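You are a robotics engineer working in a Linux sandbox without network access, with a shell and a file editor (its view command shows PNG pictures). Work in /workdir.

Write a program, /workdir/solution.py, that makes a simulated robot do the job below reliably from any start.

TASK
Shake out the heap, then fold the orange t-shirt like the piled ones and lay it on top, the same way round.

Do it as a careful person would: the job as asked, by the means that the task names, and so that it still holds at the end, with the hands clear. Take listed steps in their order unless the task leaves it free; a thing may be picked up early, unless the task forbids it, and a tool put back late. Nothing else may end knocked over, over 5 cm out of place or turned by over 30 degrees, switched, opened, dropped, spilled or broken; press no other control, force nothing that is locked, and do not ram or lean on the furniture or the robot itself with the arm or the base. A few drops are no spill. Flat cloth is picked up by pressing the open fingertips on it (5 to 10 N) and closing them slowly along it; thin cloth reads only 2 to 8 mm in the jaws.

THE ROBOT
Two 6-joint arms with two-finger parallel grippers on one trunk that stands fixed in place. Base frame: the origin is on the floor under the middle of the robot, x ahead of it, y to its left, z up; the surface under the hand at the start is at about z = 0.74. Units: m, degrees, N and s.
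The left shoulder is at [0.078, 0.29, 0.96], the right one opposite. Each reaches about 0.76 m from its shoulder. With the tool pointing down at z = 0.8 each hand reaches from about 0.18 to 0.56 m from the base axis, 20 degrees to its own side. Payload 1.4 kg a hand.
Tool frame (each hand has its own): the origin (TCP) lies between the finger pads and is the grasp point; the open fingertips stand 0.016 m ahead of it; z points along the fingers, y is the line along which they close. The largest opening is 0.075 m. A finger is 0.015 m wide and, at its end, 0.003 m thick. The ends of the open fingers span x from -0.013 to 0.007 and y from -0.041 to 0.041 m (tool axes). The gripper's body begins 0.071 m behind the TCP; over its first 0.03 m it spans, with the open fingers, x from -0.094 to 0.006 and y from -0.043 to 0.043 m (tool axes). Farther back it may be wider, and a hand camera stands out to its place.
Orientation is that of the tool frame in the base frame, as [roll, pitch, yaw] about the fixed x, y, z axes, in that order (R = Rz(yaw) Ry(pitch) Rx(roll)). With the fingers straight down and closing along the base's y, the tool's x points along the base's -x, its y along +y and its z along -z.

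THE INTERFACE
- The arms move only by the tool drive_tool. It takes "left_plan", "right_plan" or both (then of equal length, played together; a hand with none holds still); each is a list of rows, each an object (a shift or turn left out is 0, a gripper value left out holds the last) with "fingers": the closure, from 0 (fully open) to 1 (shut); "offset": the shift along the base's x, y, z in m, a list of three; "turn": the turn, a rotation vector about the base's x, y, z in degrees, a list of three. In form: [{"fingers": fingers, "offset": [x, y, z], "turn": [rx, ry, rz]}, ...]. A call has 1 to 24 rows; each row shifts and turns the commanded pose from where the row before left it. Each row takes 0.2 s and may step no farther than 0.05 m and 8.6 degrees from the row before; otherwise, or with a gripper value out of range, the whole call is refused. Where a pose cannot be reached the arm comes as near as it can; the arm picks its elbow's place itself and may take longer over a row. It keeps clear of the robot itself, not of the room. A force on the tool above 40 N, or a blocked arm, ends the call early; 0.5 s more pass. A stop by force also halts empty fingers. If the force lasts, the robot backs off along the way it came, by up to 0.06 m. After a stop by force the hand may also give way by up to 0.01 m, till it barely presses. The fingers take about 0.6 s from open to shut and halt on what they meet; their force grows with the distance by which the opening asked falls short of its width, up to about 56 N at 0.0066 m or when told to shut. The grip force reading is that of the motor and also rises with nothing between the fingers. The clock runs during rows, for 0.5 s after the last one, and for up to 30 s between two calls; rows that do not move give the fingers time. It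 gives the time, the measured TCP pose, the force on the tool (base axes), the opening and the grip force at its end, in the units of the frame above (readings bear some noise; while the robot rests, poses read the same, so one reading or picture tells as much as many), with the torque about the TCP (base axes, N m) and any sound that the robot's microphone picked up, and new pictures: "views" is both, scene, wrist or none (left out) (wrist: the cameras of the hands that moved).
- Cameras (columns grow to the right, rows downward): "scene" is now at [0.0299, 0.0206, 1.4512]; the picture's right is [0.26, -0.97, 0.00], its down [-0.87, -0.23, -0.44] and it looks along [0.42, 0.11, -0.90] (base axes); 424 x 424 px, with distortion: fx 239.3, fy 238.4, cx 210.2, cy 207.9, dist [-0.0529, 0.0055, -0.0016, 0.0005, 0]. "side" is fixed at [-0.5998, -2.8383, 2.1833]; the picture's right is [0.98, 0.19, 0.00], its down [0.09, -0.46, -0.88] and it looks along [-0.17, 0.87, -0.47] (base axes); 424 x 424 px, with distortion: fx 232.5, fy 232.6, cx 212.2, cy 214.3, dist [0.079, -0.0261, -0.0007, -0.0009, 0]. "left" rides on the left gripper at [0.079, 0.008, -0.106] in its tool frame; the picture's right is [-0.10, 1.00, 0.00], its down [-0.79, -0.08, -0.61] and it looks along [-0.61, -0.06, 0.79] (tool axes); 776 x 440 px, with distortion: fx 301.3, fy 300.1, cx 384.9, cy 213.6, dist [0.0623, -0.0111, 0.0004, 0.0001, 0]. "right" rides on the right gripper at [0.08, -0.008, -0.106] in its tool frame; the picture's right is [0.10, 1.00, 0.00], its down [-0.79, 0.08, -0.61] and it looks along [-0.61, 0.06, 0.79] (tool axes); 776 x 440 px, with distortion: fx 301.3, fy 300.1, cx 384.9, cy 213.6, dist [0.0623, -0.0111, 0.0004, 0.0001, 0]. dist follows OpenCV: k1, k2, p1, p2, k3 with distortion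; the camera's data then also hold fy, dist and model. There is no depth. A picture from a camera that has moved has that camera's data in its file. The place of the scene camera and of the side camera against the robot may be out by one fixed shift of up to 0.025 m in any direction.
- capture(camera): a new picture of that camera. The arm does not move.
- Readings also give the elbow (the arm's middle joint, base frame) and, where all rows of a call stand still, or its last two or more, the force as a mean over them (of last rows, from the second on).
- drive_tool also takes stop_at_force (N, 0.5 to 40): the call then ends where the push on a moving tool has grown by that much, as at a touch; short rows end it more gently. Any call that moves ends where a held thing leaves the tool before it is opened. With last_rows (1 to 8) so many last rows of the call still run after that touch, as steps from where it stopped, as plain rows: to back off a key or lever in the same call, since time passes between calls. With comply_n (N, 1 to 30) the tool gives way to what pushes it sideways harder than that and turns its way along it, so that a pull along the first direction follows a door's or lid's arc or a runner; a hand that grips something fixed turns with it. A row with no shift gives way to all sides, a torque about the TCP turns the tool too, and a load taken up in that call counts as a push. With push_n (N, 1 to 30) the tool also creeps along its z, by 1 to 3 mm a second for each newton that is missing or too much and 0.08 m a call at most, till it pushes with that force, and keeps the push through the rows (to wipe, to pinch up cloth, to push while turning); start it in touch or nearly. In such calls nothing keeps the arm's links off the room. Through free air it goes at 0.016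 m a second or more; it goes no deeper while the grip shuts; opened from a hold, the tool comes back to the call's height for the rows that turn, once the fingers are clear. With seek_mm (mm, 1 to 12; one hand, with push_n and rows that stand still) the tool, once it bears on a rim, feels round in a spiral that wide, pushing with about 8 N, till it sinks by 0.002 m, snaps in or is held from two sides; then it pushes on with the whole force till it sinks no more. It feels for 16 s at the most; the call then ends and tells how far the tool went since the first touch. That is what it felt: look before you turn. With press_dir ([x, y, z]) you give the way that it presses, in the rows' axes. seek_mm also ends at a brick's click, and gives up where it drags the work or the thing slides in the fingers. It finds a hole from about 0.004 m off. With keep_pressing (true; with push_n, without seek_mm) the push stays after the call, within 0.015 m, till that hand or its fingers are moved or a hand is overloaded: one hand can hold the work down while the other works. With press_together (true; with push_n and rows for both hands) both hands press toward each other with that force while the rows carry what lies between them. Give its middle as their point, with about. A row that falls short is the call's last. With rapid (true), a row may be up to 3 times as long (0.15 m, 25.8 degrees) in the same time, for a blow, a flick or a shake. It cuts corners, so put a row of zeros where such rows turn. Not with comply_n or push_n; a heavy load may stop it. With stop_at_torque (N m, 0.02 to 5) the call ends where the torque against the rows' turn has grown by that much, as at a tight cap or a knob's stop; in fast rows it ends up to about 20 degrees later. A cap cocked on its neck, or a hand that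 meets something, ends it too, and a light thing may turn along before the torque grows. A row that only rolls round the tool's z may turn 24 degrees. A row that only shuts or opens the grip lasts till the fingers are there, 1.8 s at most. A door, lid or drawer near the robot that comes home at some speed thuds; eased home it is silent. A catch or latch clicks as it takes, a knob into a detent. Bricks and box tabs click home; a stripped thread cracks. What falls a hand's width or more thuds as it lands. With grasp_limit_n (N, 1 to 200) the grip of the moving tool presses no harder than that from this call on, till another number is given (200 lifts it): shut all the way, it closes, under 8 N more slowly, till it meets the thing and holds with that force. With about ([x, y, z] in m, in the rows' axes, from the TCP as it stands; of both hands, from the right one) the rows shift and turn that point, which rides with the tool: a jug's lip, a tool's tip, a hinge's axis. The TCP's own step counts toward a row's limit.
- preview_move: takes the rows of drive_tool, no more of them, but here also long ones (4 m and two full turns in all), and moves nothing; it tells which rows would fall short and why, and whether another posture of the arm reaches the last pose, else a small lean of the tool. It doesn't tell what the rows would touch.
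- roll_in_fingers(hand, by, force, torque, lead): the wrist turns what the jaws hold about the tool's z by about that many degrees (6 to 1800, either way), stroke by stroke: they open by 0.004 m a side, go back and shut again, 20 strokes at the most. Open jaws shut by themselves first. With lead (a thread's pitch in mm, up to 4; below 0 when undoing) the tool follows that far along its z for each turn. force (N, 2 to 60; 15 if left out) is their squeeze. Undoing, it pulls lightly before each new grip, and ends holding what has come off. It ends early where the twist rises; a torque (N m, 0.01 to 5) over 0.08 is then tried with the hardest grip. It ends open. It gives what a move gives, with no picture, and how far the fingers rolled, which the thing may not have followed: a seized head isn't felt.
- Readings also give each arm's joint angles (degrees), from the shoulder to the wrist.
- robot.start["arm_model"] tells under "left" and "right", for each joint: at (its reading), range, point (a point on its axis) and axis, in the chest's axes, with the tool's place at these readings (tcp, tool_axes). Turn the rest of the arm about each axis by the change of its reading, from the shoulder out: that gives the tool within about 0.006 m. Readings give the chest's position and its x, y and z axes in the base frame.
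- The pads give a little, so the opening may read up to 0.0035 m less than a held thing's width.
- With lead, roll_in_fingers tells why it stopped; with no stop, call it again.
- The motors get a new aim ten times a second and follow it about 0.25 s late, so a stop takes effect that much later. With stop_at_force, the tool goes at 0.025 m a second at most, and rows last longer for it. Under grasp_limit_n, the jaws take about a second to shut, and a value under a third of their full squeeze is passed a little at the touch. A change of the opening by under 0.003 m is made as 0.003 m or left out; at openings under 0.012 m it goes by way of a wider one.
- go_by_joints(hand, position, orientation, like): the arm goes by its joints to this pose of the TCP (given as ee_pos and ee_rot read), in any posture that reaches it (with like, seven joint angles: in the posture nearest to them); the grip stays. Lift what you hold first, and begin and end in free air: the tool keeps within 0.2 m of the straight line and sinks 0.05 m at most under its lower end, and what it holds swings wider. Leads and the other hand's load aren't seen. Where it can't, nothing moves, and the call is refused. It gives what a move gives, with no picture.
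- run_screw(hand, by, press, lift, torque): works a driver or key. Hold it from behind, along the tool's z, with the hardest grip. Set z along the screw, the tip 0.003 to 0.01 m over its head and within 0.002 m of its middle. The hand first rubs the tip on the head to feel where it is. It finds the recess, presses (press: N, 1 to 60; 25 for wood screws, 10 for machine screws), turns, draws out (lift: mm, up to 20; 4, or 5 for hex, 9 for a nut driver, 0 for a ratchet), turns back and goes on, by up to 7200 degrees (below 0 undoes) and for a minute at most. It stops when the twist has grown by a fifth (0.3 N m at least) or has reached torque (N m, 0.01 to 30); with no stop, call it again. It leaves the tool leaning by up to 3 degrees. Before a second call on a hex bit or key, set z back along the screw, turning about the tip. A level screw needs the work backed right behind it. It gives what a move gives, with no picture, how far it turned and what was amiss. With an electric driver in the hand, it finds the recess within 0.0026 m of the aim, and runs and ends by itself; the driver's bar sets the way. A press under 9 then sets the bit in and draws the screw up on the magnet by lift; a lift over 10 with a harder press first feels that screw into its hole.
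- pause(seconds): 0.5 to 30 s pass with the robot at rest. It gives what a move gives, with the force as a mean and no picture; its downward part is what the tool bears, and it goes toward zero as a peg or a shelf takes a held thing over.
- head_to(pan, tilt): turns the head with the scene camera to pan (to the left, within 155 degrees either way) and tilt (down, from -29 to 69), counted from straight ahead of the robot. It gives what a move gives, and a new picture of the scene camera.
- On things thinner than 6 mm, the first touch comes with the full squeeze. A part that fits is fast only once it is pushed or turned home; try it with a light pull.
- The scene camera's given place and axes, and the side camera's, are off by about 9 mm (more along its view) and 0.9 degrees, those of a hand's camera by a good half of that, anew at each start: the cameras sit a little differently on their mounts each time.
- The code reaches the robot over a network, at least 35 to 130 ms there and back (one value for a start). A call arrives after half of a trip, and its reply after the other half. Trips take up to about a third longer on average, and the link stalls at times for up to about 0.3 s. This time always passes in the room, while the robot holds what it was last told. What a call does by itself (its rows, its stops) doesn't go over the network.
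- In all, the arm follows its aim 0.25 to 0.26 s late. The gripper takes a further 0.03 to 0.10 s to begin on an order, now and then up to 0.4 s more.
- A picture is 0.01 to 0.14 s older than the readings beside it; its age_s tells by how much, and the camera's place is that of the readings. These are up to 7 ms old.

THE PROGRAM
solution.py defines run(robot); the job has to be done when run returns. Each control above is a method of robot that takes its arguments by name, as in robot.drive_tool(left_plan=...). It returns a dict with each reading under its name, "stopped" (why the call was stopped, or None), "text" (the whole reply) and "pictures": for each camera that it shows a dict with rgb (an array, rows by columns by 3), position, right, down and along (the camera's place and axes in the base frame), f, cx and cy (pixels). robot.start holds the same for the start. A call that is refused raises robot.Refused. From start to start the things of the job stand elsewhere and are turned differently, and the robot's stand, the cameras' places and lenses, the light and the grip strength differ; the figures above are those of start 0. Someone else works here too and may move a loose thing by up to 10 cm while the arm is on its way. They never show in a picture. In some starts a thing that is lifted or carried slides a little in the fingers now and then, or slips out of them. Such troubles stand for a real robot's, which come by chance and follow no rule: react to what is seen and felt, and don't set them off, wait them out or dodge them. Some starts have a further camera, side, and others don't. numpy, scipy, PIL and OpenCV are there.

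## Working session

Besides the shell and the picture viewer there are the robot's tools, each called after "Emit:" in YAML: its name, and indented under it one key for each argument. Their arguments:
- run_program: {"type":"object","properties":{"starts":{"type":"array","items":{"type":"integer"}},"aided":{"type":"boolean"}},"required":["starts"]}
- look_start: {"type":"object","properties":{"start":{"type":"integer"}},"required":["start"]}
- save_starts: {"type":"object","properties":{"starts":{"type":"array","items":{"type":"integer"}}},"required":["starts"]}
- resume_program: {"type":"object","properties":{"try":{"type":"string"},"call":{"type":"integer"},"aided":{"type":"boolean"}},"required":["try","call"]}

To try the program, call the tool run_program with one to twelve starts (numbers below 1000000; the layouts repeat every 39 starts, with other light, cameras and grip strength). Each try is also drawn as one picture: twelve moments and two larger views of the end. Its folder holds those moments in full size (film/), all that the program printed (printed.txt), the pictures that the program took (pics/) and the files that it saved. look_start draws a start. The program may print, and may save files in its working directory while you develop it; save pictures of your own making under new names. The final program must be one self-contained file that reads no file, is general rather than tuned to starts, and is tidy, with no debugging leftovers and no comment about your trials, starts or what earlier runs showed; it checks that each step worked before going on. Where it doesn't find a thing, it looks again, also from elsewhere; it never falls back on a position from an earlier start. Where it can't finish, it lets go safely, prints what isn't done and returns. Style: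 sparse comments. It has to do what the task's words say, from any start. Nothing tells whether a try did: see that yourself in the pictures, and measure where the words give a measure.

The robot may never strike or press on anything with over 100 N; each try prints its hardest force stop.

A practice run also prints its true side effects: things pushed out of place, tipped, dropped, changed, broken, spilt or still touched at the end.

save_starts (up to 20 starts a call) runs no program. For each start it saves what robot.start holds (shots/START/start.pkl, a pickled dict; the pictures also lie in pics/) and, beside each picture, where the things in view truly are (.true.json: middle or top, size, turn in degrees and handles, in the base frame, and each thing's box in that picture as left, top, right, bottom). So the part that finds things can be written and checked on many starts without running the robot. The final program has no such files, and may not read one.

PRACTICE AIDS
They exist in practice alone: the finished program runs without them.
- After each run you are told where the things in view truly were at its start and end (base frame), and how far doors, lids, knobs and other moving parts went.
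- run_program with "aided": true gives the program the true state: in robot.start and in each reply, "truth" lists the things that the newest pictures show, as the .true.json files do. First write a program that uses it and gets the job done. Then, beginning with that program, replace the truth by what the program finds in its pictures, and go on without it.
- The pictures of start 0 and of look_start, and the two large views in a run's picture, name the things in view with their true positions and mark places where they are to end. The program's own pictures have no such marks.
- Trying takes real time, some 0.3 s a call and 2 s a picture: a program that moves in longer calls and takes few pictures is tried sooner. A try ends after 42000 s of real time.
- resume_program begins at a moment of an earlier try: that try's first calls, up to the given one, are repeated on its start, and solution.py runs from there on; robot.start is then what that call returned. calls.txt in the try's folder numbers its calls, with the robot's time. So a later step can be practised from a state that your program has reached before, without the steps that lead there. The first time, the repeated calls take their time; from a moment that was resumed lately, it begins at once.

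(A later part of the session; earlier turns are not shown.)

```bash
cd /workdir; cat dev/p4_job.py
```

```text
# ---------------------------------------------------------------- the job

GAZES = ((-8, 62), (-22, 58), (8, 58))
TRAY_HALF_WIDTH = .115
CREASE_AT_SHOULDER, CREASE_AT_HEM = .08, .057
PINCH_OPENING, HEM_OPENING, FOLD_OPENING = .04, .05, .056
INSET = .01
LEFT_REACH = .78
STAR_ON_PILE, SQUARE_SLOPE = vec(-.016, -.002), .08
YOKE = np.clip(FOLDED, (.02, -.04), (1, .04))
PATS = ((-.025, 0), (-.048, .018), (-.048, -.018))
MOST_STEPS = 20


def crease_of(back, side):
    """The line along which a side is folded, from the shoulder toward the hem."""
    slant = np.degrees((CREASE_AT_HEM - CREASE_AT_SHOULDER) / .28)
    return back.moved(-.08, side * CREASE_AT_SHOULDER, side * slant)


def pair(frame, z, half, pitch, attitude):
    """Both hands across the frame, half to each side and pitched together; attitude(side) is a hand's own."""
    both = turn([0, 0, frame.angle]) @ turn([0, -pitch, 0])
    return {hand: (frame(0, SIDE[hand] * half, z), both @ attitude(SIDE[hand])) for hand in HANDS}


def by_corners(frame, height, half, pitch, spread, tilt=10):
    """Hands at two corners of an edge; spread turns their jaws from inward (0) to outward (1)."""
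    return pair(frame, FLOOR + height, half, pitch,
                lambda side: turn([-side * tilt, 0, 0]) @ facing(90 + side * (50 * spread - 25)))


def flanking(frame, z, half, pitch=0, tilt=60, roll=0):
    """Hands tilted in from the two sides, one finger over the other; roll turns an end over toward the robot."""
    return pair(frame, z, half, pitch, lambda side: facing(0, 0, -side * tilt) @ turn([0, 0, side * roll]))


def astride(frame, z, half, pitch):
    """Hands side by side that close along the first axis; the right one, its bulk below, is the more upright."""
    return pair(frame, z, half, pitch, lambda side: facing(-90, 42 if side > 0 else -27))


def arch(start, end, height):
    """Poses on an arch from one to the other."""
    return [{hand: (tip + (end[hand][0] - tip) * (1 - np.cos(np.pi * share)) / 2
                    + UP * height * np.sin(np.pi * share),
                    turn(turn_between(attitude, end[hand][1]) * share) @ attitude)
             for hand, (tip, attitude) in start.items()} for share in np.linspace(0, 1, 7)[1:]]


def span(hand, tip):
    """How far out from its base the arm has to reach."""
    return np.linalg.norm((tip - BASES[hand])[:2])


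def reaching(hand, tip, heading):
    """The attitude nearest to that heading in which the hand gets to a place on the table."""
    way, far = tip - BASES[hand], span(hand, tip)
    return facing(np.interp(far, (.55, .7), (heading, np.degrees(np.arctan2(way[1], way[0])))),
                  np.interp(far, (.4, .55, .7), (5, 20, 48)))


def within_reach(frame, half):
    """The frame, drawn toward the left shoulder until the left hand gets to its place in it."""
    tip = frame(0, half)
    return Frame(*(frame(0, 0) - (tip - BASES['left']) * max(1 - LEFT_REACH / span('left', tip), 0))[:2], frame.angle)


class Job:
    def __init__(self, robot):
        self.robot, self.arms = robot, Arms(robot)
        self.gaze, self.cast, self.camera_shift, self.camera_turn = None, 1., np.zeros(3), np.eye(3)
        self.scene = self.shirt = self.pile = self.cameras = None
        self.state, self.angle, self.misses = HEAP, 0, 0
        self.bias, self.off_middle = dict.fromkeys(HANDS, np.zeros(3)), .003

    # -- looking

    def view(self, reading):
        view = View(reading['pictures']['scene'], self.cast)
        view.position, view.axes = view.position + self.camera_shift, view.axes @ self.camera_turn
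        return view

    def bare_view(self):
        """The head's latest view, without the arms."""
        view = self.view(self.arms.reading)
        for hand in HANDS:
            view.hide(Posture(hand, *self.arms.pose(hand)).balls)
        return view

    def see(self, scene):
        """Finds the shirt and the pile, and returns whether both show."""
        self.scene, self.shirt, pile = scene, Shirt(scene), find_pile(scene)
        if self.state >= PACKET and scene.cover(ORANGE, PILE_TOP + .016)[drawn(FOLDED, self.pile)].mean() > 0:
            self.state = PILED
            return True
        if pile is None or self.shirt.area < .01:
            return False
        self.pile = self.arms.pile = pile
        state = self.shirt.state(self.angle)
        # What looks more folded than one step can have made it is a heap.
        self.state = state if state <= max(self.state, FACE_UP) + 1 else HEAP
        return True

    def look(self):
        self.arms.park()
        for gaze in GAZES:
            reading = (self.robot.capture(camera='scene') if gaze == self.gaze
                       else self.robot.head_to(pan=gaze[0], tilt=gaze[1]))
            self.gaze, self.cast = gaze, colour_cast(reading['pictures']['scene'])
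            if self.see(self.view(reading)):
                return
        raise Failed('the shirt and the pile are not both in sight')

    def calibrate(self):
        """Sets the head's camera right by what the hands' cameras see from close by."""
        arms, scene, shirt = self.arms, self.scene, self.shirt.spread()
        left = ((shirt(-.02, 0, .79), facing(shirt.angle, -10)) if shirt
                else (GRID[self.shirt.mask].mean(0) + UP * .84, facing(0, -10)))
        arms.travel(arms.arrange({'left': left, 'right': (self.pile(0, 0, .83), facing(self.pile.angle, -10))}),
                    rest=1, views='wrist')
        self.cameras = {hand: HandCamera(*arms.sight(hand)) for hand in HANDS}
        views = [(self.cameras[hand].view(*arms.sight(hand)), arms.pose(hand)[0], vec(.004, .004, .004, 3, 3, 3))
                 for hand in HANDS]
        shift = offset_between(scene.cover(ORANGE, TABLE + .005), views[0][0].cover(ORANGE, TABLE + .005))
        rough = scene.moved(np.r_[shift, 0, 0, 0], scene.position)
        self.see(rough)
        things = [(ORANGE, FLAT_EDGES, self.shirt.spread()), (TEAL, PILE_EDGES, self.pile)]
        cameras, _ = adjust([(rough, rough.position, vec(.02, .02, .02, .7, .7, .7))] + views,
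                            [thing for thing in things if thing[2]], (.025, .02, .012, .008, .006))
        self.camera_shift = cameras[0].position - scene.position
        self.camera_turn = scene.axes.T @ cameras[0].axes
        arms.go(arms.arrange(shifted(arms.aim, UP * .07)))

    def standing(self, hand):
        """The true pose of the pressing fingertips, going by the cloth's edges in the hand's picture."""
        picture, tip, attitude, opening = self.arms.sight(hand)
        view = self.cameras[hand].view(picture, tip, attitude, opening)
        true, agreement = self.shirt.align(view, jaws({hand: (tip, attitude)}, -opening)[hand][0])
        rotation = true.axes @ view.axes.T
        seen = true.position + rotation @ (tip - view.position)
        sure = agreement >= .8 and np.linalg.norm(seen - tip) <= .032
        if self.state == PACKET:
            ray = (tip - view.position) / np.linalg.norm(tip - view.position)
            if ray[2] > -.6:  # a grazing view of a thick edge tells no distance
                level = ray * (1, 1, 0) / np.linalg.norm(ray[:2])
                seen -= level * (level @ (seen - tip))
            sure &= np.linalg.norm((seen - tip)[:2]) < .015
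        return (seen, rotation @ attitude) if sure else (vec(*(tip - self.bias[hand])[:2], seen[2]), attitude)

    def overhang(self, back, side, goal):
        """How far the crease lies outside its place, at the hem (left hand) and at the shoulder (right hand)."""
        view = self.bare_view()
        crease, excess = crease_of(self.shirt.follow(view, back, side, goal), side), {}
        for hand, stretch in (('left', (.19, .27)), ('right', (-.02, .04))):
            points = np.array([crease(along, 0, TABLE + .012) for along in np.linspace(*stretch, 15)])
            found, offsets = view.ends(ORANGE, points, points * 0 + side * crease.axes[1], .04)
            excess[hand] = np.median(offsets[found]) if found.sum() > 3 else 0.
        return excess

    def track_pile(self):
        """Follows the pile if the head's latest view, in which an arm may hide a part of it, shows it elsewhere."""
        view = self.view(self.arms.reading)
        pile, top = find_pile(view), biggest(view.cover(TEAL, PILE_TOP - .01) > 0)
        if pile and overlap(top, drawn(FOLDED, pile)) > overlap(top, drawn(FOLDED, self.pile)) + .05:
            self.pile = self.arms.pile = pile

    def landing(self):
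        """How far the held shirt lies ahead of its place on the pile and to the left, and its turn (radians)."""
        view = self.peek()
        star = find_star(view, self.pile)
        ahead, aside = (0, 0) if star is None else star - STAR_ON_PILE
        if (view.cover(TEAL, PILE_TOP)[drawn(YOKE, self.pile)] > 0).sum() > 10:
            ahead = min(ahead, -.02)
        slope = shoulder_slope(view, self.pile, aside)
        return ahead, .65 * aside, 0 if slope is None else slope - SQUARE_SLOPE

    def peek(self):
        """The right hand's view when it stands up on the fold that it holds, set right by the pile's near edge."""
        arms, held = self.arms, dict(self.arms.aim)
        upright = held['right'][0] + UP * .005, facing(self.pile.angle - 90, -32, 10)
        arms.carry(*arms.chain({**held, 'right': upright}), rest=1, views='wrist')
        view, tip = self.cameras['right'].view(*arms.sight('right')), arms.pose('right')[0]
        arms.carry(held)
        return adjust([(view, tip, vec(.006, .006, .003, 3, 3, 3))], [(TEAL, NEAR_EDGES, self.pile)], freedom=0)[0][0]

    def tray_rim(self):
        """How far to the left the pile's tray goes where the shirt is folded."""
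        return max(self.pile(x - self.pile.x, TRAY_HALF_WIDTH)[1] for x in (.36, .46))

    def berth(self):
        """Where the star of the open shirt can lie clear of the tray."""
        y = max(self.tray_rim() + .235, .095)
        return Frame(np.interp(y, (.1, .15), (.4, .418)), y, 5)

    # -- handling

    def aims(self, wish):
        return self.arms.arrange(shifted(wish, self.bias))

    def carry(self, *wishes, **options):
        self.arms.carry(*map(self.aims, wishes), **options)

    def swing(self, *wishes, **options):
        """Carries with as little turning of the wrists as the wishes allow."""
        self.arms.carry(*self.arms.chain(*(shifted(wish, self.bias) for wish in wishes)), **options)

    def set_down(self, poses, opening, force, dips=None):
        """Presses the open fingertips on the table at these places, and returns the poses that it took.

        The jaws are brought to these slopes (degrees along the tool's y) if any are given.
        """
        arms, places = self.arms, {hand: tip for hand, (tip, _) in poses.items()}
        clear = UP * (.025 + 1.5 * self.shirt.rise)
        arms.travel(arms.arrange(shifted(parted(poses, .025), UP * .11)))
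        ways, self.bias = [shifted(poses, clear + UP * .005)], dict.fromkeys(HANDS, np.zeros(3))
        for tries in range(3):
            arms.go(*ways, openings=[opening])
            arms.press(poses, force, views='wrist' if tries else 'both')
            if not tries and self.shirt.changed(self.bare_view()) > .06:
                raise Missed('the shirt does not lie where it was seen')
            better, right = {}, True
            for hand, pose in poses.items():
                aim, attitude = sunk(hand, pose, arms.pose(hand)[0][2] - .001)
                tip, true = self.standing(hand)
                self.bias[hand] = arms.pose(hand)[0] - tip
                miss = (places[hand] - tip)[:2]
                slope = np.cross(UP, true[:, 1]) * (np.degrees(true[2, 1]) - dips[hand] if dips else 0)
                right &= np.linalg.norm(miss) < .005 and np.linalg.norm(slope) < 2
                better[hand] = aim + vec(*miss, 0), turn(slope) @ attitude
            if right or tries == 2:
                return poses
            poses, ways = better, [shifted(arms.aim, clear), shifted(better, clear - UP * .007)]

    def take(self, wish):
        """Pinches up the shirt at its edge with both hands, the outer fingers lower, and returns their poses."""
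        poses = self.arms.arrange(wish, shifted(wish, UP * .04), level=True)
        middle, dip = GRID[self.shirt.mask].mean(0), 1.5 + self.misses
        dips = {hand: dip * np.sign((middle - tip)[:2] @ attitude[:2, 1]) for hand, (tip, attitude) in poses.items()}
        self.set_down({hand: (tip, attitude @ turn([dips[hand] * attitude[2, 2], 0, 0]))
                       for hand, (tip, attitude) in poses.items()}, PINCH_OPENING, 6 + self.misses, dips)
        self.arms.pinch(PINCH_OPENING)
        if not all(self.arms.holding(.0009)):
            raise Missed('the fingers got no hold of the shirt')
        return poses

    def straddle(self, wish, opening, *others, level=False):
        """Sets the lower fingertips of tilted jaws on the table at the wished places; the others are reached too."""
        fitted = self.arms.arrange(jaws(wish, opening), jaws(shifted(wish, UP * .04), opening), *others, level=level)
        poses = jaws({hand: (wish[hand][0], fitted[hand][1]) for hand in HANDS}, opening)
        return self.arms.grounded(self.set_down(poses, opening, 3), opening)

    def slide(self, starts, ends):
        """Presses the fingertips on the cloth at the starts, and slides it to the ends."""
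        arms = self.arms
        first, last = (arms.arrange({hand: (tip + UP * .003, reaching(hand, tip, 0)) for hand, tip in tips.items()})
                       for tips in (starts, ends))
        arms.travel(arms.arrange(shifted(first, UP * .1)))
        arms.go(shifted(first, UP * .03), openings=[.015])
        arms.press(first, 3)
        arms.go({hand: pressing(hand, vec(*tip[:2], arms.pose(hand)[0][2]), attitude, 3)
                 for hand, (tip, attitude) in last.items()}, speed=.025, stop_at_force=25)
        arms.go(*(shifted({hand: arms.pose(hand) for hand in HANDS}, UP * rise) for rise in (.015, .1)), speed=.1)

    def put_down(self):
        """Lowers whatever the hands still hold on to the free table, and lets go."""
        arms = self.arms
        arms.ease()
        if any(arms.holding()):
            middle = np.mean([tip for tip, _ in arms.aim.values()], 0)
            stops = [vec(*middle[:2], min(FLOOR + .05, middle[2]))]
            if middle[2] > .95 or middle[1] < self.tray_rim() + .08:
                berth, high = self.berth(), max(middle[2], 1.05)
                stops = [vec(*middle[:2], high), berth(-.07, 0, high), berth(.14, 0, FLOOR + .05)]
            arms.go(*arms.chain(*(shifted(arms.aim, stop - middle) for stop in stops)), speed=.1)
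        arms.let_go()

    # -- the steps

    def shake_out(self):
        """Lifts the shirt by its hem corners, or a heap by two corners of its outline, and shakes it out."""
        self.draw_out()
        shirt = self.shirt.spread()
        if shirt:
            grip, half = shirt.moved(HEM + .009), HALF_WIDTH - .011
            held, lifted = self.take(by_corners(grip, 0, half, 0, 0, 0)), grip.moved(.1)
        else:
            grip, half = self.shirt.corners((50, 50, 130, 90)[self.misses])
            tips = {hand: grip(0, side * half, FLOOR) for hand, side in SIDE.items()}
            held, lifted = self.take({h: (tip, reaching(h, tip, 0)) for h, tip in tips.items()}), self.berth()
        half += .006
        self.shake_and_lay(half, shifted(held, UP * .05 + grip.axes[0] * .01),
                           by_corners(grip.toward(lifted, .6), .15, half, 10, .3),
                           by_corners(lifted, .26, half, 30, .6))

    def draw_out(self):
        """Draws the shirt away from the trunk if the hands have no room at its near edge."""
        shirt, middle = self.shirt.spread(), GRID[self.shirt.mask].mean(0)
        if shirt and min(shirt(HEM, across)[0] for across in (-.125, .125)) < (.25 if self.misses else .27):
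            start, half = shirt.moved(.06), .1
            goal = Frame(.51, (shirt.y + self.berth().y) / 2, shirt.angle / 3).moved(.06)
        elif not shirt and middle[0] < .32:
            (start, half), goal = self.shirt.corners(50), self.berth().moved(.1)
        else:
            return
        self.slide(*({hand: frame(0, SIDE[hand] * half, FLOOR) for hand in HANDS} for frame in (start, goal)))
        self.look()

    def shake_and_lay(self, half, *lift):
        """Lifts the held shirt, shakes it and lays it face down, the collar toward the robot."""
        arms, place, length = self.arms, self.berth().moved(-COLLAR), COLLAR - HEM - .009

        def holding(along, height, pitch=45, spread=.8):
            return by_corners(place.moved(along), height, half, pitch, spread)

        self.carry(*lift, holding(.08, length + .05), speed=.2)
        high = self.aims(holding(.08, length + .08))
        low = shifted(high, -UP * .045)
        arms.play([high, low] * 3 + [low] * 2, rapid=True)
        self.carry(holding(-.03, length + .025), speed=.12)
        self.carry(*(holding(along, height, pitch, 1) for along, height, pitch in (
            (-.02, length - .015, 45), (.05, length - .08, 35), (length - .16, .15, 15), (length - .07, .07, 5),
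            (length - .01, .014, 5))), speed=.15)
        arms.play([arms.aim] * 2, openings=[.03])
        combed = shifted(arms.aim, {hand: vec(.035, SIDE[hand] * .035, 0) @ place.axes for hand in HANDS})
        arms.go(*(arms.arrange(shifted(parted(combed, out), UP * up)) for out, up in ((0, 0), (.01, .03), (.02, .1))),
                speed=.1)

    def smooth(self):
        """Strokes both sleeves outward, and so draws the shirt to where both hands can fold it."""
        back = self.shirt.face_down()
        goal = Frame(min(back.x, .42), back.y, back.angle)
        self.slide({hand: back(*self.shirt.cuff(back, side) + (.003, -side * .022), FLOOR)
                    for hand, side in SIDE.items()},
                   {hand: goal(-.045, side * .205, FLOOR) for hand, side in SIDE.items()})

    def fold_right(self):
        back, rim = self.shirt.face_down(), self.tray_rim()
        self.fold_side(back, -1, max(back.y - max(rim + .15, np.clip(rim + .19, .055, .07)), 0))

    def fold_left(self):
        back = self.shirt.half_folded(self.angle)
        # Where the right side has gone in too far at the hem, the left one goes in less.
        lack = np.clip(self.shirt.edge(back, .18, -1) + CREASE_AT_HEM - .003, 0, .01)
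        back = back.moved(-.08, 0, np.degrees(lack / .26)).moved(.08)
        self.fold_side(back, 1, max(self.tray_rim() + .165 - back(-.08, 0)[1], 0))

    def fold_side(self, back, side, shift):
        """Draws the shirt outward by shift at a hem corner and a sleeve, and lays that side over the back."""
        hem = self.shirt.reach(back, side * .11, 1) - .02
        widest = .2 if side < 0 else np.clip(.26 - back(-.06, 0)[1], .15, .2)
        spots = {'left': vec(hem, self.shirt.edge(back, hem, side) - side * INSET),
                 'right': self.shirt.shoulder(back, side, widest, INSET)}
        headings = {'left': back.angle, 'right': back.angle + (55 if side > 0 else -45)}
        held = self.take({hand: (back(*spot, FLOOR), reaching(hand, back(*spot), headings[hand]))
                          for hand, spot in spots.items()})
        goal = back.moved(0, side * shift)
        crease = crease_of(goal, side)
        places = {hand: crease.local(goal(*spot))[:2] * vec(1, side) for hand, spot in spots.items()}
        lengths = {hand: radius - (.047 if side > 0 and hand == 'right' else .035)
                   for hand, (_, radius) in places.items()}
        laid = {'left': turn(crease.axes[0] * side * 45) @ held['left'][1],
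                'right': turn(-goal.axes[1] * 20) @ facing(goal.angle - side * 55)}
        sleeve_lift = (np.interp(goal(*spots['right'])[1] - self.tray_rim(), (-.04, -.01), (.06, 0))
                       + (.04 if side * shift > .01 else 0))

        def holding(out, up, share):
            poses = {}
            for hand, (along, radius) in places.items():
                radius = np.interp(out, (-1, 1), (lengths[hand], radius))
                height = .02 + max(up * radius, sleeve_lift if hand == 'right' and out >= 0 else 0)
                poses[hand] = (crease(along, side * out * radius, FLOOR + height),
                               turn(turn_between(held[hand][1], laid[hand]) * share) @ held[hand][1])
            return poses

        self.carry(shifted(held, UP * .012), holding(1, 0, 0), holding(.6, .35, .15), holding(0, .65, .55),
                   holding(-.5, .4, .9), holding(-1, 0, 1), speed=.1, views='scene')
        for _ in range(3):
            excess = self.overhang(back, side, goal)
            if max(excess.values()) < .004:
                break
            for hand in HANDS:
                lengths[hand] = min(lengths[hand] + np.clip(1.8 * excess[hand], -.008, .04), .135)
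            self.carry(holding(-1, 0, 1), speed=.05, views='scene')
        self.arms.let_go()
        self.angle = goal.angle

    def fold_hem(self):
        """Clasps the hem from both sides and carries it over on to the shoulders."""
        arms, (strip, length, _) = self.arms, self.shirt.box(self.angle)
        along = min(self.shirt.reach(strip, across, 1) for across in (-.04, .04)) - .018
        right, left = (self.shirt.edge(strip, along - .005, side) for side in (-1, 1))
        grip, half = strip.moved(along, (left + right) / 2), (left - right) / 2 + .012
        wish = flanking(grip, FLOOR, half)
        start = self.straddle(wish, HEM_OPENING, jaws(shifted(parted(wish, .025 - half), UP * .005), .02))
        under = arms.wedge(shifted(parted(start, .04 - half), UP * .003), HEM_OPENING)
        arms.gather(under, parted(under, -.02), HEM_OPENING)
        if not all(arms.holding(.0012)):
            raise Missed('the fingers got no hold of the hem')
        start = self.aims(flanking(grip, FLOOR + .02, .018))
        over, laid = (self.aims(flanking(strip.moved(.046 - length, .004), FLOOR + height, half, 15, 50, 112))
                      for height, half in ((.065, .018), (.04, .043)))
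        arms.carry(start, *map(arms.arrange, arch(start, over, .068)), speed=.12)
        arms.carry(laid, speed=.04)
        arms.unclasp(-strip.axes[0] * .035 + UP * .004)
        self.angle = strip.angle

    def stack(self):
        """Lifts the folded shirt by its fold and lays it on the pile."""
        packet, length, _ = self.shirt.box(self.angle)
        right, left = (self.shirt.edge(packet, length - .03, side) for side in (-1, 1))
        grip, half = packet.moved(0, (left + right) / 2 + self.off_middle), max((left - right) / 2 - .027, .045)
        right, left = (self.shirt.reach(grip, side * half, 1) for side in (-1, 1))
        grip = grip.moved((left + right) / 2, 0, np.degrees((right - left) / 2 / half)).moved(.01)
        pitch = np.interp(span('right', grip(0, -half)), (.51, .56), (-15, -9))
        start = self.straddle(astride(grip, FLOOR, half, pitch), FOLD_OPENING, level=True)
        self.arms.gather(start, shifted(start, -grip.axes[0] * .037), FOLD_OPENING)
        left, right = self.arms.holding(.0052 - .001 * self.misses)
        if not (left and right):
            self.off_middle += .004 * (left - right)
            raise Missed('the fingers got no hold of the fold')
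        half, high = half + .004, PILE_TOP + 2 * length + .005
        self.swing(*(astride(grip.moved(along), z, half, pitch) for along, z, pitch in (
            (-.045, FLOOR + .025, -10), (-.06, FLOOR + .08, -10), (-.105, FLOOR + .15, 0), (-.105, high, 10))),
            speed=.12, views='scene')
        self.track_pile()
        self.drape(grip.moved(-.105), half, length, high)

    def drape(self, start, half, length, high):
        """Sets the hanging collar down on the pile and draws the fold back, so that the front comes up."""
        middle, skew = self.pile.moved(0, self.off_middle - .008), -.004
        over, end = within_reach(middle.moved(.074), half), middle.moved(.044 - length)
        # Far out the left hand lies nearly level, and needs more room above the pile.
        low = PILE_TOP + np.interp(span('left', end(0, half)), (.64, .72), (.028, .04))

        def holding(share, z):
            frame = over.toward(end, share)
            along_cloth = share * frame.axes[0] - (1 - share) * UP
            return shifted(astride(frame, z, half, 62 - 10 * share),
                           {hand: along_cloth * skew * SIDE[hand] for hand in HANDS})

        ways = [astride(start.toward(over, share), high, half, 10 + 52 * share) for share in (.25, .5, .75)]
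        for tries_left in (2, 1, 0):
            down = [holding(0, high - .045), holding(.5, PILE_TOP + length - .006), holding(1, low)]
            self.swing(*ways, holding(0, high), speed=.13)
            self.swing(*down, speed=.08)
            ahead, aside, turned = self.landing()
            # One hand held back against the other turns the shirt, and also moves it to the side.
            more = np.clip(skew + .045 * turned, -.014, .014) - skew
            shift = np.clip(.45 * more - aside, -.015, .015)
            better = within_reach(over.moved(np.clip(-ahead, 0, .02), shift), half)
            gain = over.local(better(0, 0))[0]
            if gain < .008 and max(abs(aside), abs(aside + .07 * turned)) < .013 or not tries_left:
                break
            ways, over, end, skew = down[1::-1], better, end.moved(gain, shift), skew + more
        if ahead > .008:
            end = end.moved(-min(.6 * ahead, .02))
            self.swing(holding(1, low), speed=.04)
        self.arms.play([shifted(self.arms.aim, UP * rise) for rise in (0, .005, .01)], openings=[.03])
        self.arms.let_go()

    def pat(self):
        """Pats the shirt on the pile smooth, toward its fold."""
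        arms = self.arms
        wishes = [{'right': (self.pile(*spot, PILE_TOP + .007), facing(self.pile.angle, -10))} for spot in PATS]
        arms.travel(arms.arrange(shifted(wishes[0], UP * .11)))
        for wish in wishes:
            down = arms.arrange(wish, shifted(wish, UP * .06), level=True)
            arms.go(shifted(down, UP * .06), openings=[.056])
            arms.go(down, speed=.025, rest=1, stop_at_force=20)
            arms.go(shifted(down, UP * .06), speed=.08)
        arms.go(arms.arrange(shifted(wishes[-1], UP * .11)))

    # -- the whole

    def attempt(self, step):
        """Takes the step, lets go safely if it fails, and looks at what has come of it."""
        try:
            step()
        except Missed:
            self.arms.ease()
            self.arms.let_go()
        except Failed:
            self.put_down()
        self.look()

    def following(self, step):
        """The step that the shirt needs next."""
        if self.state == FACE_DOWN:
            return self.fold_right if step in (self.smooth, self.fold_right) else self.smooth
        return {ONE_SIDE_IN: self.fold_left, STRIP: self.fold_hem, PACKET: self.stack}.get(self.state, self.shake_out)

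    def flaws(self):
        """What is amiss with the shirt on the pile."""
        scene = self.scene
        beyond = (np.abs(self.pile.local(GRID)[..., :2]) - FOLDED.max(0)).max(-1)
        shirt = island((scene.cover(ORANGE, PILE_TOP + .008) > 0) & (scene.cover(ORANGE, PILE_TOP + .022) > 0))
        faults = {'the shirt sticks out beyond the pile': (beyond[shirt] > .02).sum() > 10,
                  'the shirt does not cover the pile': (beyond[scene.cover(TEAL, PILE_TOP) > 0] < -.025).sum() > 10,
                  'the front of the shirt does not show on top': find_star(scene, self.pile) is None}
        return [fault for fault, found in faults.items() if found]

    def do(self):
        """Does the job and returns what is amiss."""
        self.look()
        self.calibrate()
        self.look()
        step = self.shake_out
        for _ in range(MOST_STEPS):
            self.attempt(step)
            if self.state == PILED:
                self.attempt(self.pat)
                return self.flaws()
            last, step = step, self.following(step)
            self.misses = self.misses + 1 if step == last else 0
            if self.misses > 3:
                break
        raise Failed(f"the step '{step.__name__.replace('_', ' ')}' does not work")

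    def give_up(self):
        for step in (self.put_down, self.arms.park):
            with suppress(Failed, self.robot.Refused):
                step()


def run(robot):
    job = Job(robot)
    try:
        flaws = job.do()
    except (Failed, robot.Refused) as error:
        job.give_up()
        flaws = [f'the shirt is not folded and on the pile ({error})']
    for flaw in flaws:
        print('Not done:', flaw)
```

```bash
cd /workdir; cat dev/p1_base.py dev/p2_arm.py
```

```text
"""Shakes out the orange t-shirt, folds it like the piled ones and lays it on their pile."""
import copy
from contextlib import suppress

import cv2
import numpy as np
from scipy.ndimage import binary_fill_holes, distance_transform_edt
from scipy.optimize import least_squares
from scipy.spatial.distance import cdist
from scipy.spatial.transform import Rotation
from scipy.stats import theilslopes

HANDS = ('left', 'right')
SIDE = {'left': 1, 'right': -1}
UP = np.array([0., 0., 1.])
TABLE = 0.74
PILE_TOP = 0.804
FLOOR = TABLE + .002
TIP = 0.016


class Failed(Exception):
    """A step did not work."""


class Missed(Failed):
    """A grip did not work, and the shirt has not been lifted."""


def vec(*values):
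    return np.array(values, float)


def dot(a, b):
    return (a * b).sum(-1, keepdims=True)


def unit(degrees):
    return vec(np.cos(np.radians(degrees)), np.sin(np.radians(degrees)), 0)


def turn(degrees):
    return Rotation.from_rotvec(np.array(degrees, float), degrees=True).as_matrix()


def turn_between(start, end):
    return Rotation.from_matrix(end @ start.T).as_rotvec(degrees=True)


def facing(heading, lean=0, tilt=0):
    """Fingers down, closing across the heading; lean swings them ahead, tilt to the left."""
    return turn([0, 0, heading]) @ turn([tilt, 0, 0]) @ turn([0, -lean, 0]) @ np.diag([-1., 1, -1])


class Frame:
    """A place on the table, with its first axis toward the collar and its second to the left."""

    def __init__(self, x, y, angle):
        self.x, self.y, self.angle = x, y, angle
        self.axes = np.array([unit(angle), unit(angle + 90), UP])

    def __call__(self, along, across, z=0.):
        return self.world(vec(along, across, z))

    def world(self, points):
        return vec(self.x, self.y, 0) + points @ self.axes

    def local(self, points):
        return (points - vec(self.x, self.y, 0)) @ self.axes.T

    def moved(self, along=0., across=0., angle=0.):
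        return Frame(*self(along, across)[:2], self.angle + angle)

    def toward(self, other, share):
        return Frame(*(a + (b - a) * share for a, b in
                       ((self.x, other.x), (self.y, other.y), (self.angle, other.angle))))


# ---------------------------------------------------------------- arms

BASES = {hand: vec(.06, .3 * SIDE[hand], .96) for hand in HANDS}
LINKS = (0.264, 0.2522, 0.0739, 0.1825)
KINK = 13.75
JOINT_LOW, JOINT_HIGH = vec(-150, -84, 30, -83, -70, -112), vec(150, 114, 165, 83, 70, 112)
STIFFNESS = vec(80, 78, 80, 15, 12, 12)
RADII = vec(*[.035] * 4, .05, .04, .04, .04, .045, .035, .04, .035, .04, .05, .03, .025)
WRIST, BULKY = slice(8, 11), [-4, -3, -1]
# Balls round a hand (tool axes from the fingertips, and radius), which must clear the trunk's front beam.
HULL = np.array([(-.075, .041, -.078, .027), (-.075, -.041, -.078, .027), (-.008, .016, -.076, .05),
                 (-.008, -.016, -.076, .05), (.097, 0, -.13, .018), (-.012, 0, -.037, .049), (-.042, 0, -.193, .032)])
BEAM = (-1, -1, .8), (.161, 1, .858)
LEEWAY = np.array([(lean, tilt, yaw) for lean in range(-40, 41, 5) for tilt in range(-45, 46, 9)
                   for yaw in range(-30, 31, 10)], float)


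def outside(points, low, high):
    """How far the points are from the box between these corners."""
    return np.linalg.norm(points - np.clip(points, low, high), axis=-1)


class Posture:
    """Joints and covering balls of an arm with its fingertips at tip; takes many attitudes at once."""

    def __init__(self, hand, tip, attitude):
        base, x, z = BASES[hand], attitude[..., 0], attitude[..., 2]
        wrist = tip - LINKS[3] * z - .044 * x
        out = (wrist - base) * vec(1, 1, 0)
        out /= np.sqrt(dot(out, out))
        across = np.cross(UP, out)
        last = z - across * dot(z, across)
        last /= np.sqrt(dot(last, last))
        normal = np.cross(last, across)
        shoulder, knuckle = base + .02 * out, wrist - LINKS[2] * last
        span = np.sqrt(dot(knuckle - shoulder, knuckle - shoulder))

        def pitch(v):
            return np.arctan2(dot(v, out), v[..., 2:]) % (2 * np.pi)

        bend = (LINKS[0] ** 2 + span ** 2 - LINKS[1] ** 2) / (2 * LINKS[0] * span)
        upper = pitch(knuckle - shoulder) - np.arccos(np.clip(bend, -1, 1))
        elbow = shoulder + LINKS[0] * (out * np.sin(upper) + UP * np.cos(upper))
        fore = pitch(knuckle - elbow)
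        self.joints = vec(0, 0, KINK, -KINK, 0, 0) + np.degrees(np.concatenate(
            [np.arctan2(out[..., 1:2], out[..., :1]), upper, fore - upper, pitch(last) - fore,
             np.arcsin(dot(z, across)), np.arctan2(dot(np.cross(x, normal), z), -dot(normal, x))], -1))
        self.slack = (np.minimum(self.joints - JOINT_LOW, JOINT_HIGH - self.joints).min(-1)
                      - 1e3 * np.maximum(span[..., 0] - LINKS[0] - LINKS[1], 0))
        self.balls = np.stack([
            *(a + (b - a) * t for a, b in ((shoulder, elbow), (elbow, knuckle)) for t in (0, .25, .5, .75)),
            knuckle, wrist + .04 * normal, wrist + .07 * normal, wrist + .035 * z, tip - .13 * z - .044 * x,
            tip - .11 * z - .05 * x, tip - .05 * z, tip - .122 * z + .08 * x], -2)
        hull = np.concatenate([self.balls[..., WRIST, :], tip + HULL[:, :3] @ np.swapaxes(attitude, -1, -2)], -2)
        self.clearance = (outside(hull, *BEAM) - np.r_[RADII[WRIST], HULL[:, 3]]).min(-1)
        self.heel = hull[..., 3:5, 2].min(-1) - HULL[0, 3]
        self.pivots = [base, shoulder, elbow, knuckle, wrist, wrist]
        self.hinges = [UP, across, across, across, normal, z]


def pose_of(hand, joints):
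    out, across = unit(joints[0]), unit(joints[0] + 90)
    upper, fore, last = (out * np.sin(a) + UP * np.cos(a) for a in
                         np.radians(np.cumsum(joints[1:4]) - vec(0, KINK, 0)))
    z = last * np.cos(np.radians(joints[4])) + across * np.sin(np.radians(joints[4]))
    x = turn(z * joints[5]) @ np.cross(across, last)
    wrist = BASES[hand] + .02 * out + vec(*LINKS[:3]) @ np.array([upper, fore, last])
    return wrist + LINKS[3] * z + .044 * x, np.column_stack([x, np.cross(z, x), z])


def pressing(hand, tip, attitude, force):
    """The command under which the soft joints press the fingertips down at tip with that force."""
    arm = Posture(hand, tip, attitude)
    hinges = np.array(arm.hinges)
    levers = np.cross(hinges, tip - np.array(arm.pivots))
    give = levers @ (-force * UP) / STIFFNESS
    return tip + give @ levers, turn(np.degrees(give @ hinges)) @ attitude


def sunk(hand, pose, z):
    """The pose at height z on the slanting line along which the arm gives way when it presses down."""
    tip, attitude = pose
    give = pressing(hand, tip, attitude, 1)[0] - tip
    return tip + give * (z - tip[2]) / give[2], attitude


def gaps(left, right):
    apart = cdist(left.reshape(-1, 3), right.reshape(-1, 3)).reshape(*left.shape[:2], *right.shape[:2])
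    return (apart - RADII[:, None, None] - RADII).min((1, 3))


def attitudes(hand, tips, wish, pile, level, before):
    """The least costly attitudes near the wished one at all tips: costs, attitudes and balls at each tip."""
    leeway = LEEWAY[LEEWAY[:, 1] == 0] if level else LEEWAY
    options = wish @ turn(np.outer(leeway[:, 0], [0, -1, 0])) @ turn(np.outer(leeway[:, 1], [1, 0, 0]))
    cost, margin = leeway ** 2 @ vec(1, 1, 4 if level else 2), 7 if level else 4
    if before:
        options = options @ turn(np.outer(leeway[:, 2], [0, 0, 2]))
        rolls = Posture(hand, tips[0], options).joints[:, 5] - Posture(hand, *before[hand]).joints[5]
        cost += 1e3 * np.maximum(np.abs(rolls) - 80, 0) + .2 * (turn_between(before[hand][1], options) ** 2).sum(1)
    else:
        options = turn(np.outer(leeway[:, 2], UP)) @ options
    arms = [Posture(hand, tip, options) for tip in tips]
    for arm in arms:
        room = arm.balls[:, BULKY, 2] - TABLE
        if pile is not None:
            room = np.minimum(room, outside(pile.local(arm.balls[:, BULKY]), (-.09, -.085, 0), (.09, .085, PILE_TOP)))
        room = np.minimum((room - RADII[BULKY]).min(1) - .01, arm.clearance - .02)
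        if level:  # the fingertips must meet the table before the gripper's body does
            cost += 3e6 * np.maximum(TABLE + .003 - arm.heel, 0)
        elbow = np.minimum(arm.joints[:, 2] - JOINT_LOW[2], JOINT_HIGH[2] - arm.joints[:, 2])
        cost += (1e6 * np.maximum(-room, 0) + 1e3 * np.maximum(margin - arm.slack, 0) + 3e3 * np.maximum(-arm.slack, 0)
                 + (60 if before else 1e3) * np.maximum(margin + 15 - elbow, 0))
    best = np.argsort(cost)[:200]
    return cost[best], options[best], [arm.balls[best] for arm in arms]


def shifted(poses, offset):
    return {hand: (tip + (offset[hand] if isinstance(offset, dict) else offset), attitude)
            for hand, (tip, attitude) in poses.items()}


def parted(poses, distance):
    """The poses with each hand that much farther from the other one."""
    line = poses['left'][0] - poses['right'][0]
    return shifted(poses, {hand: line / np.linalg.norm(line) * distance * SIDE[hand] for hand in HANDS})


def jaws(poses, opening):
    """The poses at which the lower fingertips of tilted jaws, that far open, lie at the given ones."""
    return shifted(poses, {hand: attitude[:, 1] * np.sign(attitude[2, 1]) * opening / 2
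                           for hand, (_, attitude) in poses.items()})


class Arms:
    """Moves the hands by poses: {hand: (fingertip position, attitude)}."""

    PARKED = {'left': (vec(.25, .52, .96), facing(0, 10)), 'right': (vec(.2, -.58, .98), facing(-40))}

    def __init__(self, robot):
        self.robot, self.reading, self.pile = robot, robot.start, None
        self.aim = {hand: self.pose(hand) for hand in HANDS}

    def pose(self, hand):
        attitude = Rotation.from_euler('xyz', self.reading[hand + '_ee_rot'], degrees=True).as_matrix()
        return np.array(self.reading[hand + '_ee_pos']) + TIP * attitude[:, 2], attitude

    def sight(self, hand):
        return self.reading['pictures'][hand], *self.pose(hand), self.reading[hand + '_finger_gap']

    def holding(self, least=.0004):
        """Whether each hand has at least that much cloth between its fingers."""
        return [least < self.reading[hand + '_finger_gap'] < .02 for hand in HANDS]

    def arrange(self, wish, *others, level=False, before=None):
        """Keeps the fingertips where wished and turns the hands so that the arms get there, and to the others.

        Level keeps the slope of the jaws. Given the poses before, the hands stay near them.
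        """
        options = [attitudes(hand, [poses[hand][0] for poses in (wish, *others)], attitude, self.pile, level, before)
                   for hand, (_, attitude) in wish.items()]
        total = options[0][0]
        if len(wish) == 2:
            apart = np.min(list(map(gaps, options[0][2], options[1][2])), 0)
            total = total[:, None] + options[1][0] + 2e5 * np.maximum(.036 - apart, 0)
        picks = np.unravel_index(total.argmin(), total.shape)
        return {hand: (wish[hand][0], option[1][i]) for hand, option, i in zip(wish, options, picks)}

    def chain(self, *wishes):
        """Arranges one wish after the other, from where the hands are."""
        ways = [self.aim]
        for wish in wishes:
            ways.append(self.arrange(wish, before=ways[-1]))
        return ways[1:]

    def play(self, steps, openings=None, views=None, **options):
        """Runs one row a step and returns whether all were done."""
        for first in range(0, len(steps), 24):
            plans = {hand + '_plan': [] for hand in steps[0]}
            for i, step in enumerate(steps[first:first + 24], first):
                for hand, (tip, attitude) in step.items():
                    tip0, attitude0 = self.aim[hand]
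                    row = {'offset': (tip - tip0 - TIP * (attitude - attitude0)[:, 2]).tolist(),
                           'turn': turn_between(attitude0, attitude).tolist()}
                    if openings is not None:
                        row['fingers'] = float(1 - openings[min(i, len(openings) - 1)] / .075)
                    plans[hand + '_plan'].append(row)
                    self.aim[hand] = tip, attitude
            if views and first + 24 >= len(steps):
                options['views'] = views
            self.reading = self.robot.drive_tool(**plans, **options)
            if self.reading['stopped'] or 'short by' in self.reading['text']:
                self.aim.update({hand: self.pose(hand) for hand in steps[0]})
                return False
        return True

    def route(self, ways, speed, rate=40):
        """Steps of one row each along the ways, at that speed and turning rate."""
        keys = [{hand: self.aim[hand] for hand in ways[0]}, *ways]
        turns = [{h: turn_between(a[h][1], b[h][1]) for h in b} for a, b in zip(keys, ways)]
        times = np.cumsum([0] + [
            max(max(np.linalg.norm(b[h][0] - a[h][0]) / speed, np.linalg.norm(t[h]) / rate, 1e-6) for h in b)
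            for a, b, t in zip(keys, ways, turns)])
        steps = []
        for now in np.linspace(0, times[-1], int(times[-1] / .2) + 2)[1:]:
            i = min(np.searchsorted(times, now), len(ways)) - 1
            share = (now - times[i]) / (times[i + 1] - times[i])
            steps.append({h: (tip + (ways[i][h][0] - tip) * share, turn(turns[i][h] * share) @ attitude)
                          for h, (tip, attitude) in keys[i].items()})
        return steps

    def go(self, *ways, speed=.2, rest=0, **options):
        steps = self.route(ways, speed)
        return self.play(steps + steps[-1:] * rest, **options)

    def travel(self, goal, **options):
        """Goes through free air by even turns of the joints."""
        for _ in range(3):
            ends = {h: (Posture(h, *self.aim[h]).joints, Posture(h, *goal[h]).joints) for h in goal}
            ways = [{h: pose_of(h, a + (b - a) * share) for h, (a, b) in ends.items()}
                    for share in np.linspace(0, 1, 13)[1:-1]]
            arrived = self.go(*ways, goal, speed=.235, **options)
            astray = [hand for hand in goal if np.linalg.norm(self.pose(hand)[0] - goal[hand][0]) > .016]
            if arrived and not astray:
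                return
            self.aim.update({hand: self.pose(hand) for hand in astray})
        raise Failed('the hands could not get to their place')

    def park(self, **options):
        self.travel(self.PARKED, **options)

    def carry(self, *ways, speed=.18, **options):
        """Follows the ways with cloth in both hands, and goes on after a mere hitch."""
        for _ in range(3):
            done = self.go(*ways, speed=speed, **options)
            if not all(self.holding()):
                raise Failed('the shirt slipped out of the fingers')
            if done:
                return
            distance = [sum(np.linalg.norm(way[h][0] - self.aim[h][0]) for h in HANDS) for way in ways]
            ways = ways[min(np.argmin(distance) + 1, len(ways) - 1):]
        if distance[-1] > .04:
            raise Failed('the hands could not carry the shirt on')

    def press(self, poses, force, **options):
        """Lowers the fingertips on to what lies under them, till they press with about that force."""
        poses = dict(poses)
        ways = [{hand: sunk(hand, pose, pose[0][2] + .012) for hand, pose in poses.items()}]
        for _ in range(4):
            if not self.go(*ways, {hand: pressing(hand, *pose, force) for hand, pose in poses.items()},
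                           speed=.025, rest=2, stop_at_force=25, **options):
                raise Missed('the hands could not get down to the shirt')
            excess = {hand: self.reading.get(hand + '_mean force', self.reading[hand + '_force'])[2] - force
                      for hand in poses}
            wrong = [hand for hand in poses if not -1.5 < excess[hand] < 8]
            if not wrong:
                return
            ways = []
            for hand in wrong:
                poses[hand] = sunk(hand, poses[hand], self.pose(hand)[0][2] - (.002 if excess[hand] < 0 else 0))

    def pinch(self, opening):
        """Closes the pressing fingertips along the cloth."""
        self.play([shifted(self.aim, UP * .0015 * (i % 2)) for i in range(7)],
                  openings=[*np.linspace(opening, .015, 6)[1:], 0])

    def ease(self):
        """Takes any pressure off the fingertips."""
        self.go({hand: (self.pose(hand)[0] + UP * .008, self.aim[hand][1]) for hand in HANDS}, speed=.05)

    def let_go(self):
        self.play([self.aim] * 2, openings=[.03])
        back = shifted(self.aim, {hand: -.04 * attitude[:, 2] for hand, (_, attitude) in self.aim.items()})
        self.go(*self.chain(back, shifted(parted(back, .025), UP * .07)), speed=.1)

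    def grounded(self, poses, opening):
        """Eases tilted jaws that press on the table, and returns the poses of their lower fingertips."""
        self.play([{hand: pressing(hand, *sunk(hand, pose, self.pose(hand)[0][2]), 2) for hand, pose in poses.items()}])
        return jaws(self.aim, -opening)

    def wedge(self, end, opening):
        """Slides the lower fingertips of tilted jaws under the cloth to the end, and returns their poses."""
        for _ in range(4):
            if self.go(jaws(end, opening), speed=.025, stop_at_force=22):
                return end
            stuck = max(HANDS, key=lambda hand: np.linalg.norm(jaws(end, opening)[hand][0] - self.aim[hand][0]))
            end = {**end, **shifted({stuck: end[stuck]}, UP * .0015)}
            self.go({stuck: shifted(parted(self.aim, .004), UP * .004)[stuck]})
        raise Missed('the fingers could not get under the shirt')

    def gather(self, start, end, opening):
        """Shuts tilted jaws while their lower fingertips slide along the table from start to end."""
        openings = [*np.linspace(opening, .015, 8)[1:], 0, 0]
        self.play([jaws(shifted(start, {hand: (end[hand][0] - start[hand][0]) * (opening - width) / (opening - .01)
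                                        for hand in HANDS}), width) for width in np.maximum(openings, .01)],
                  openings=openings)

    def unclasp(self, way):
        """Opens tilted jaws and draws them off the cloth's end along the way."""
        self.play([self.aim] * 2, openings=[.032])
        self.go(*self.chain(shifted(self.aim, way)), speed=.06)
        self.go(*self.chain(*(shifted(parted(self.aim, .5 * rise), UP * rise) for rise in (.03, .06, .1))), speed=.15)
```

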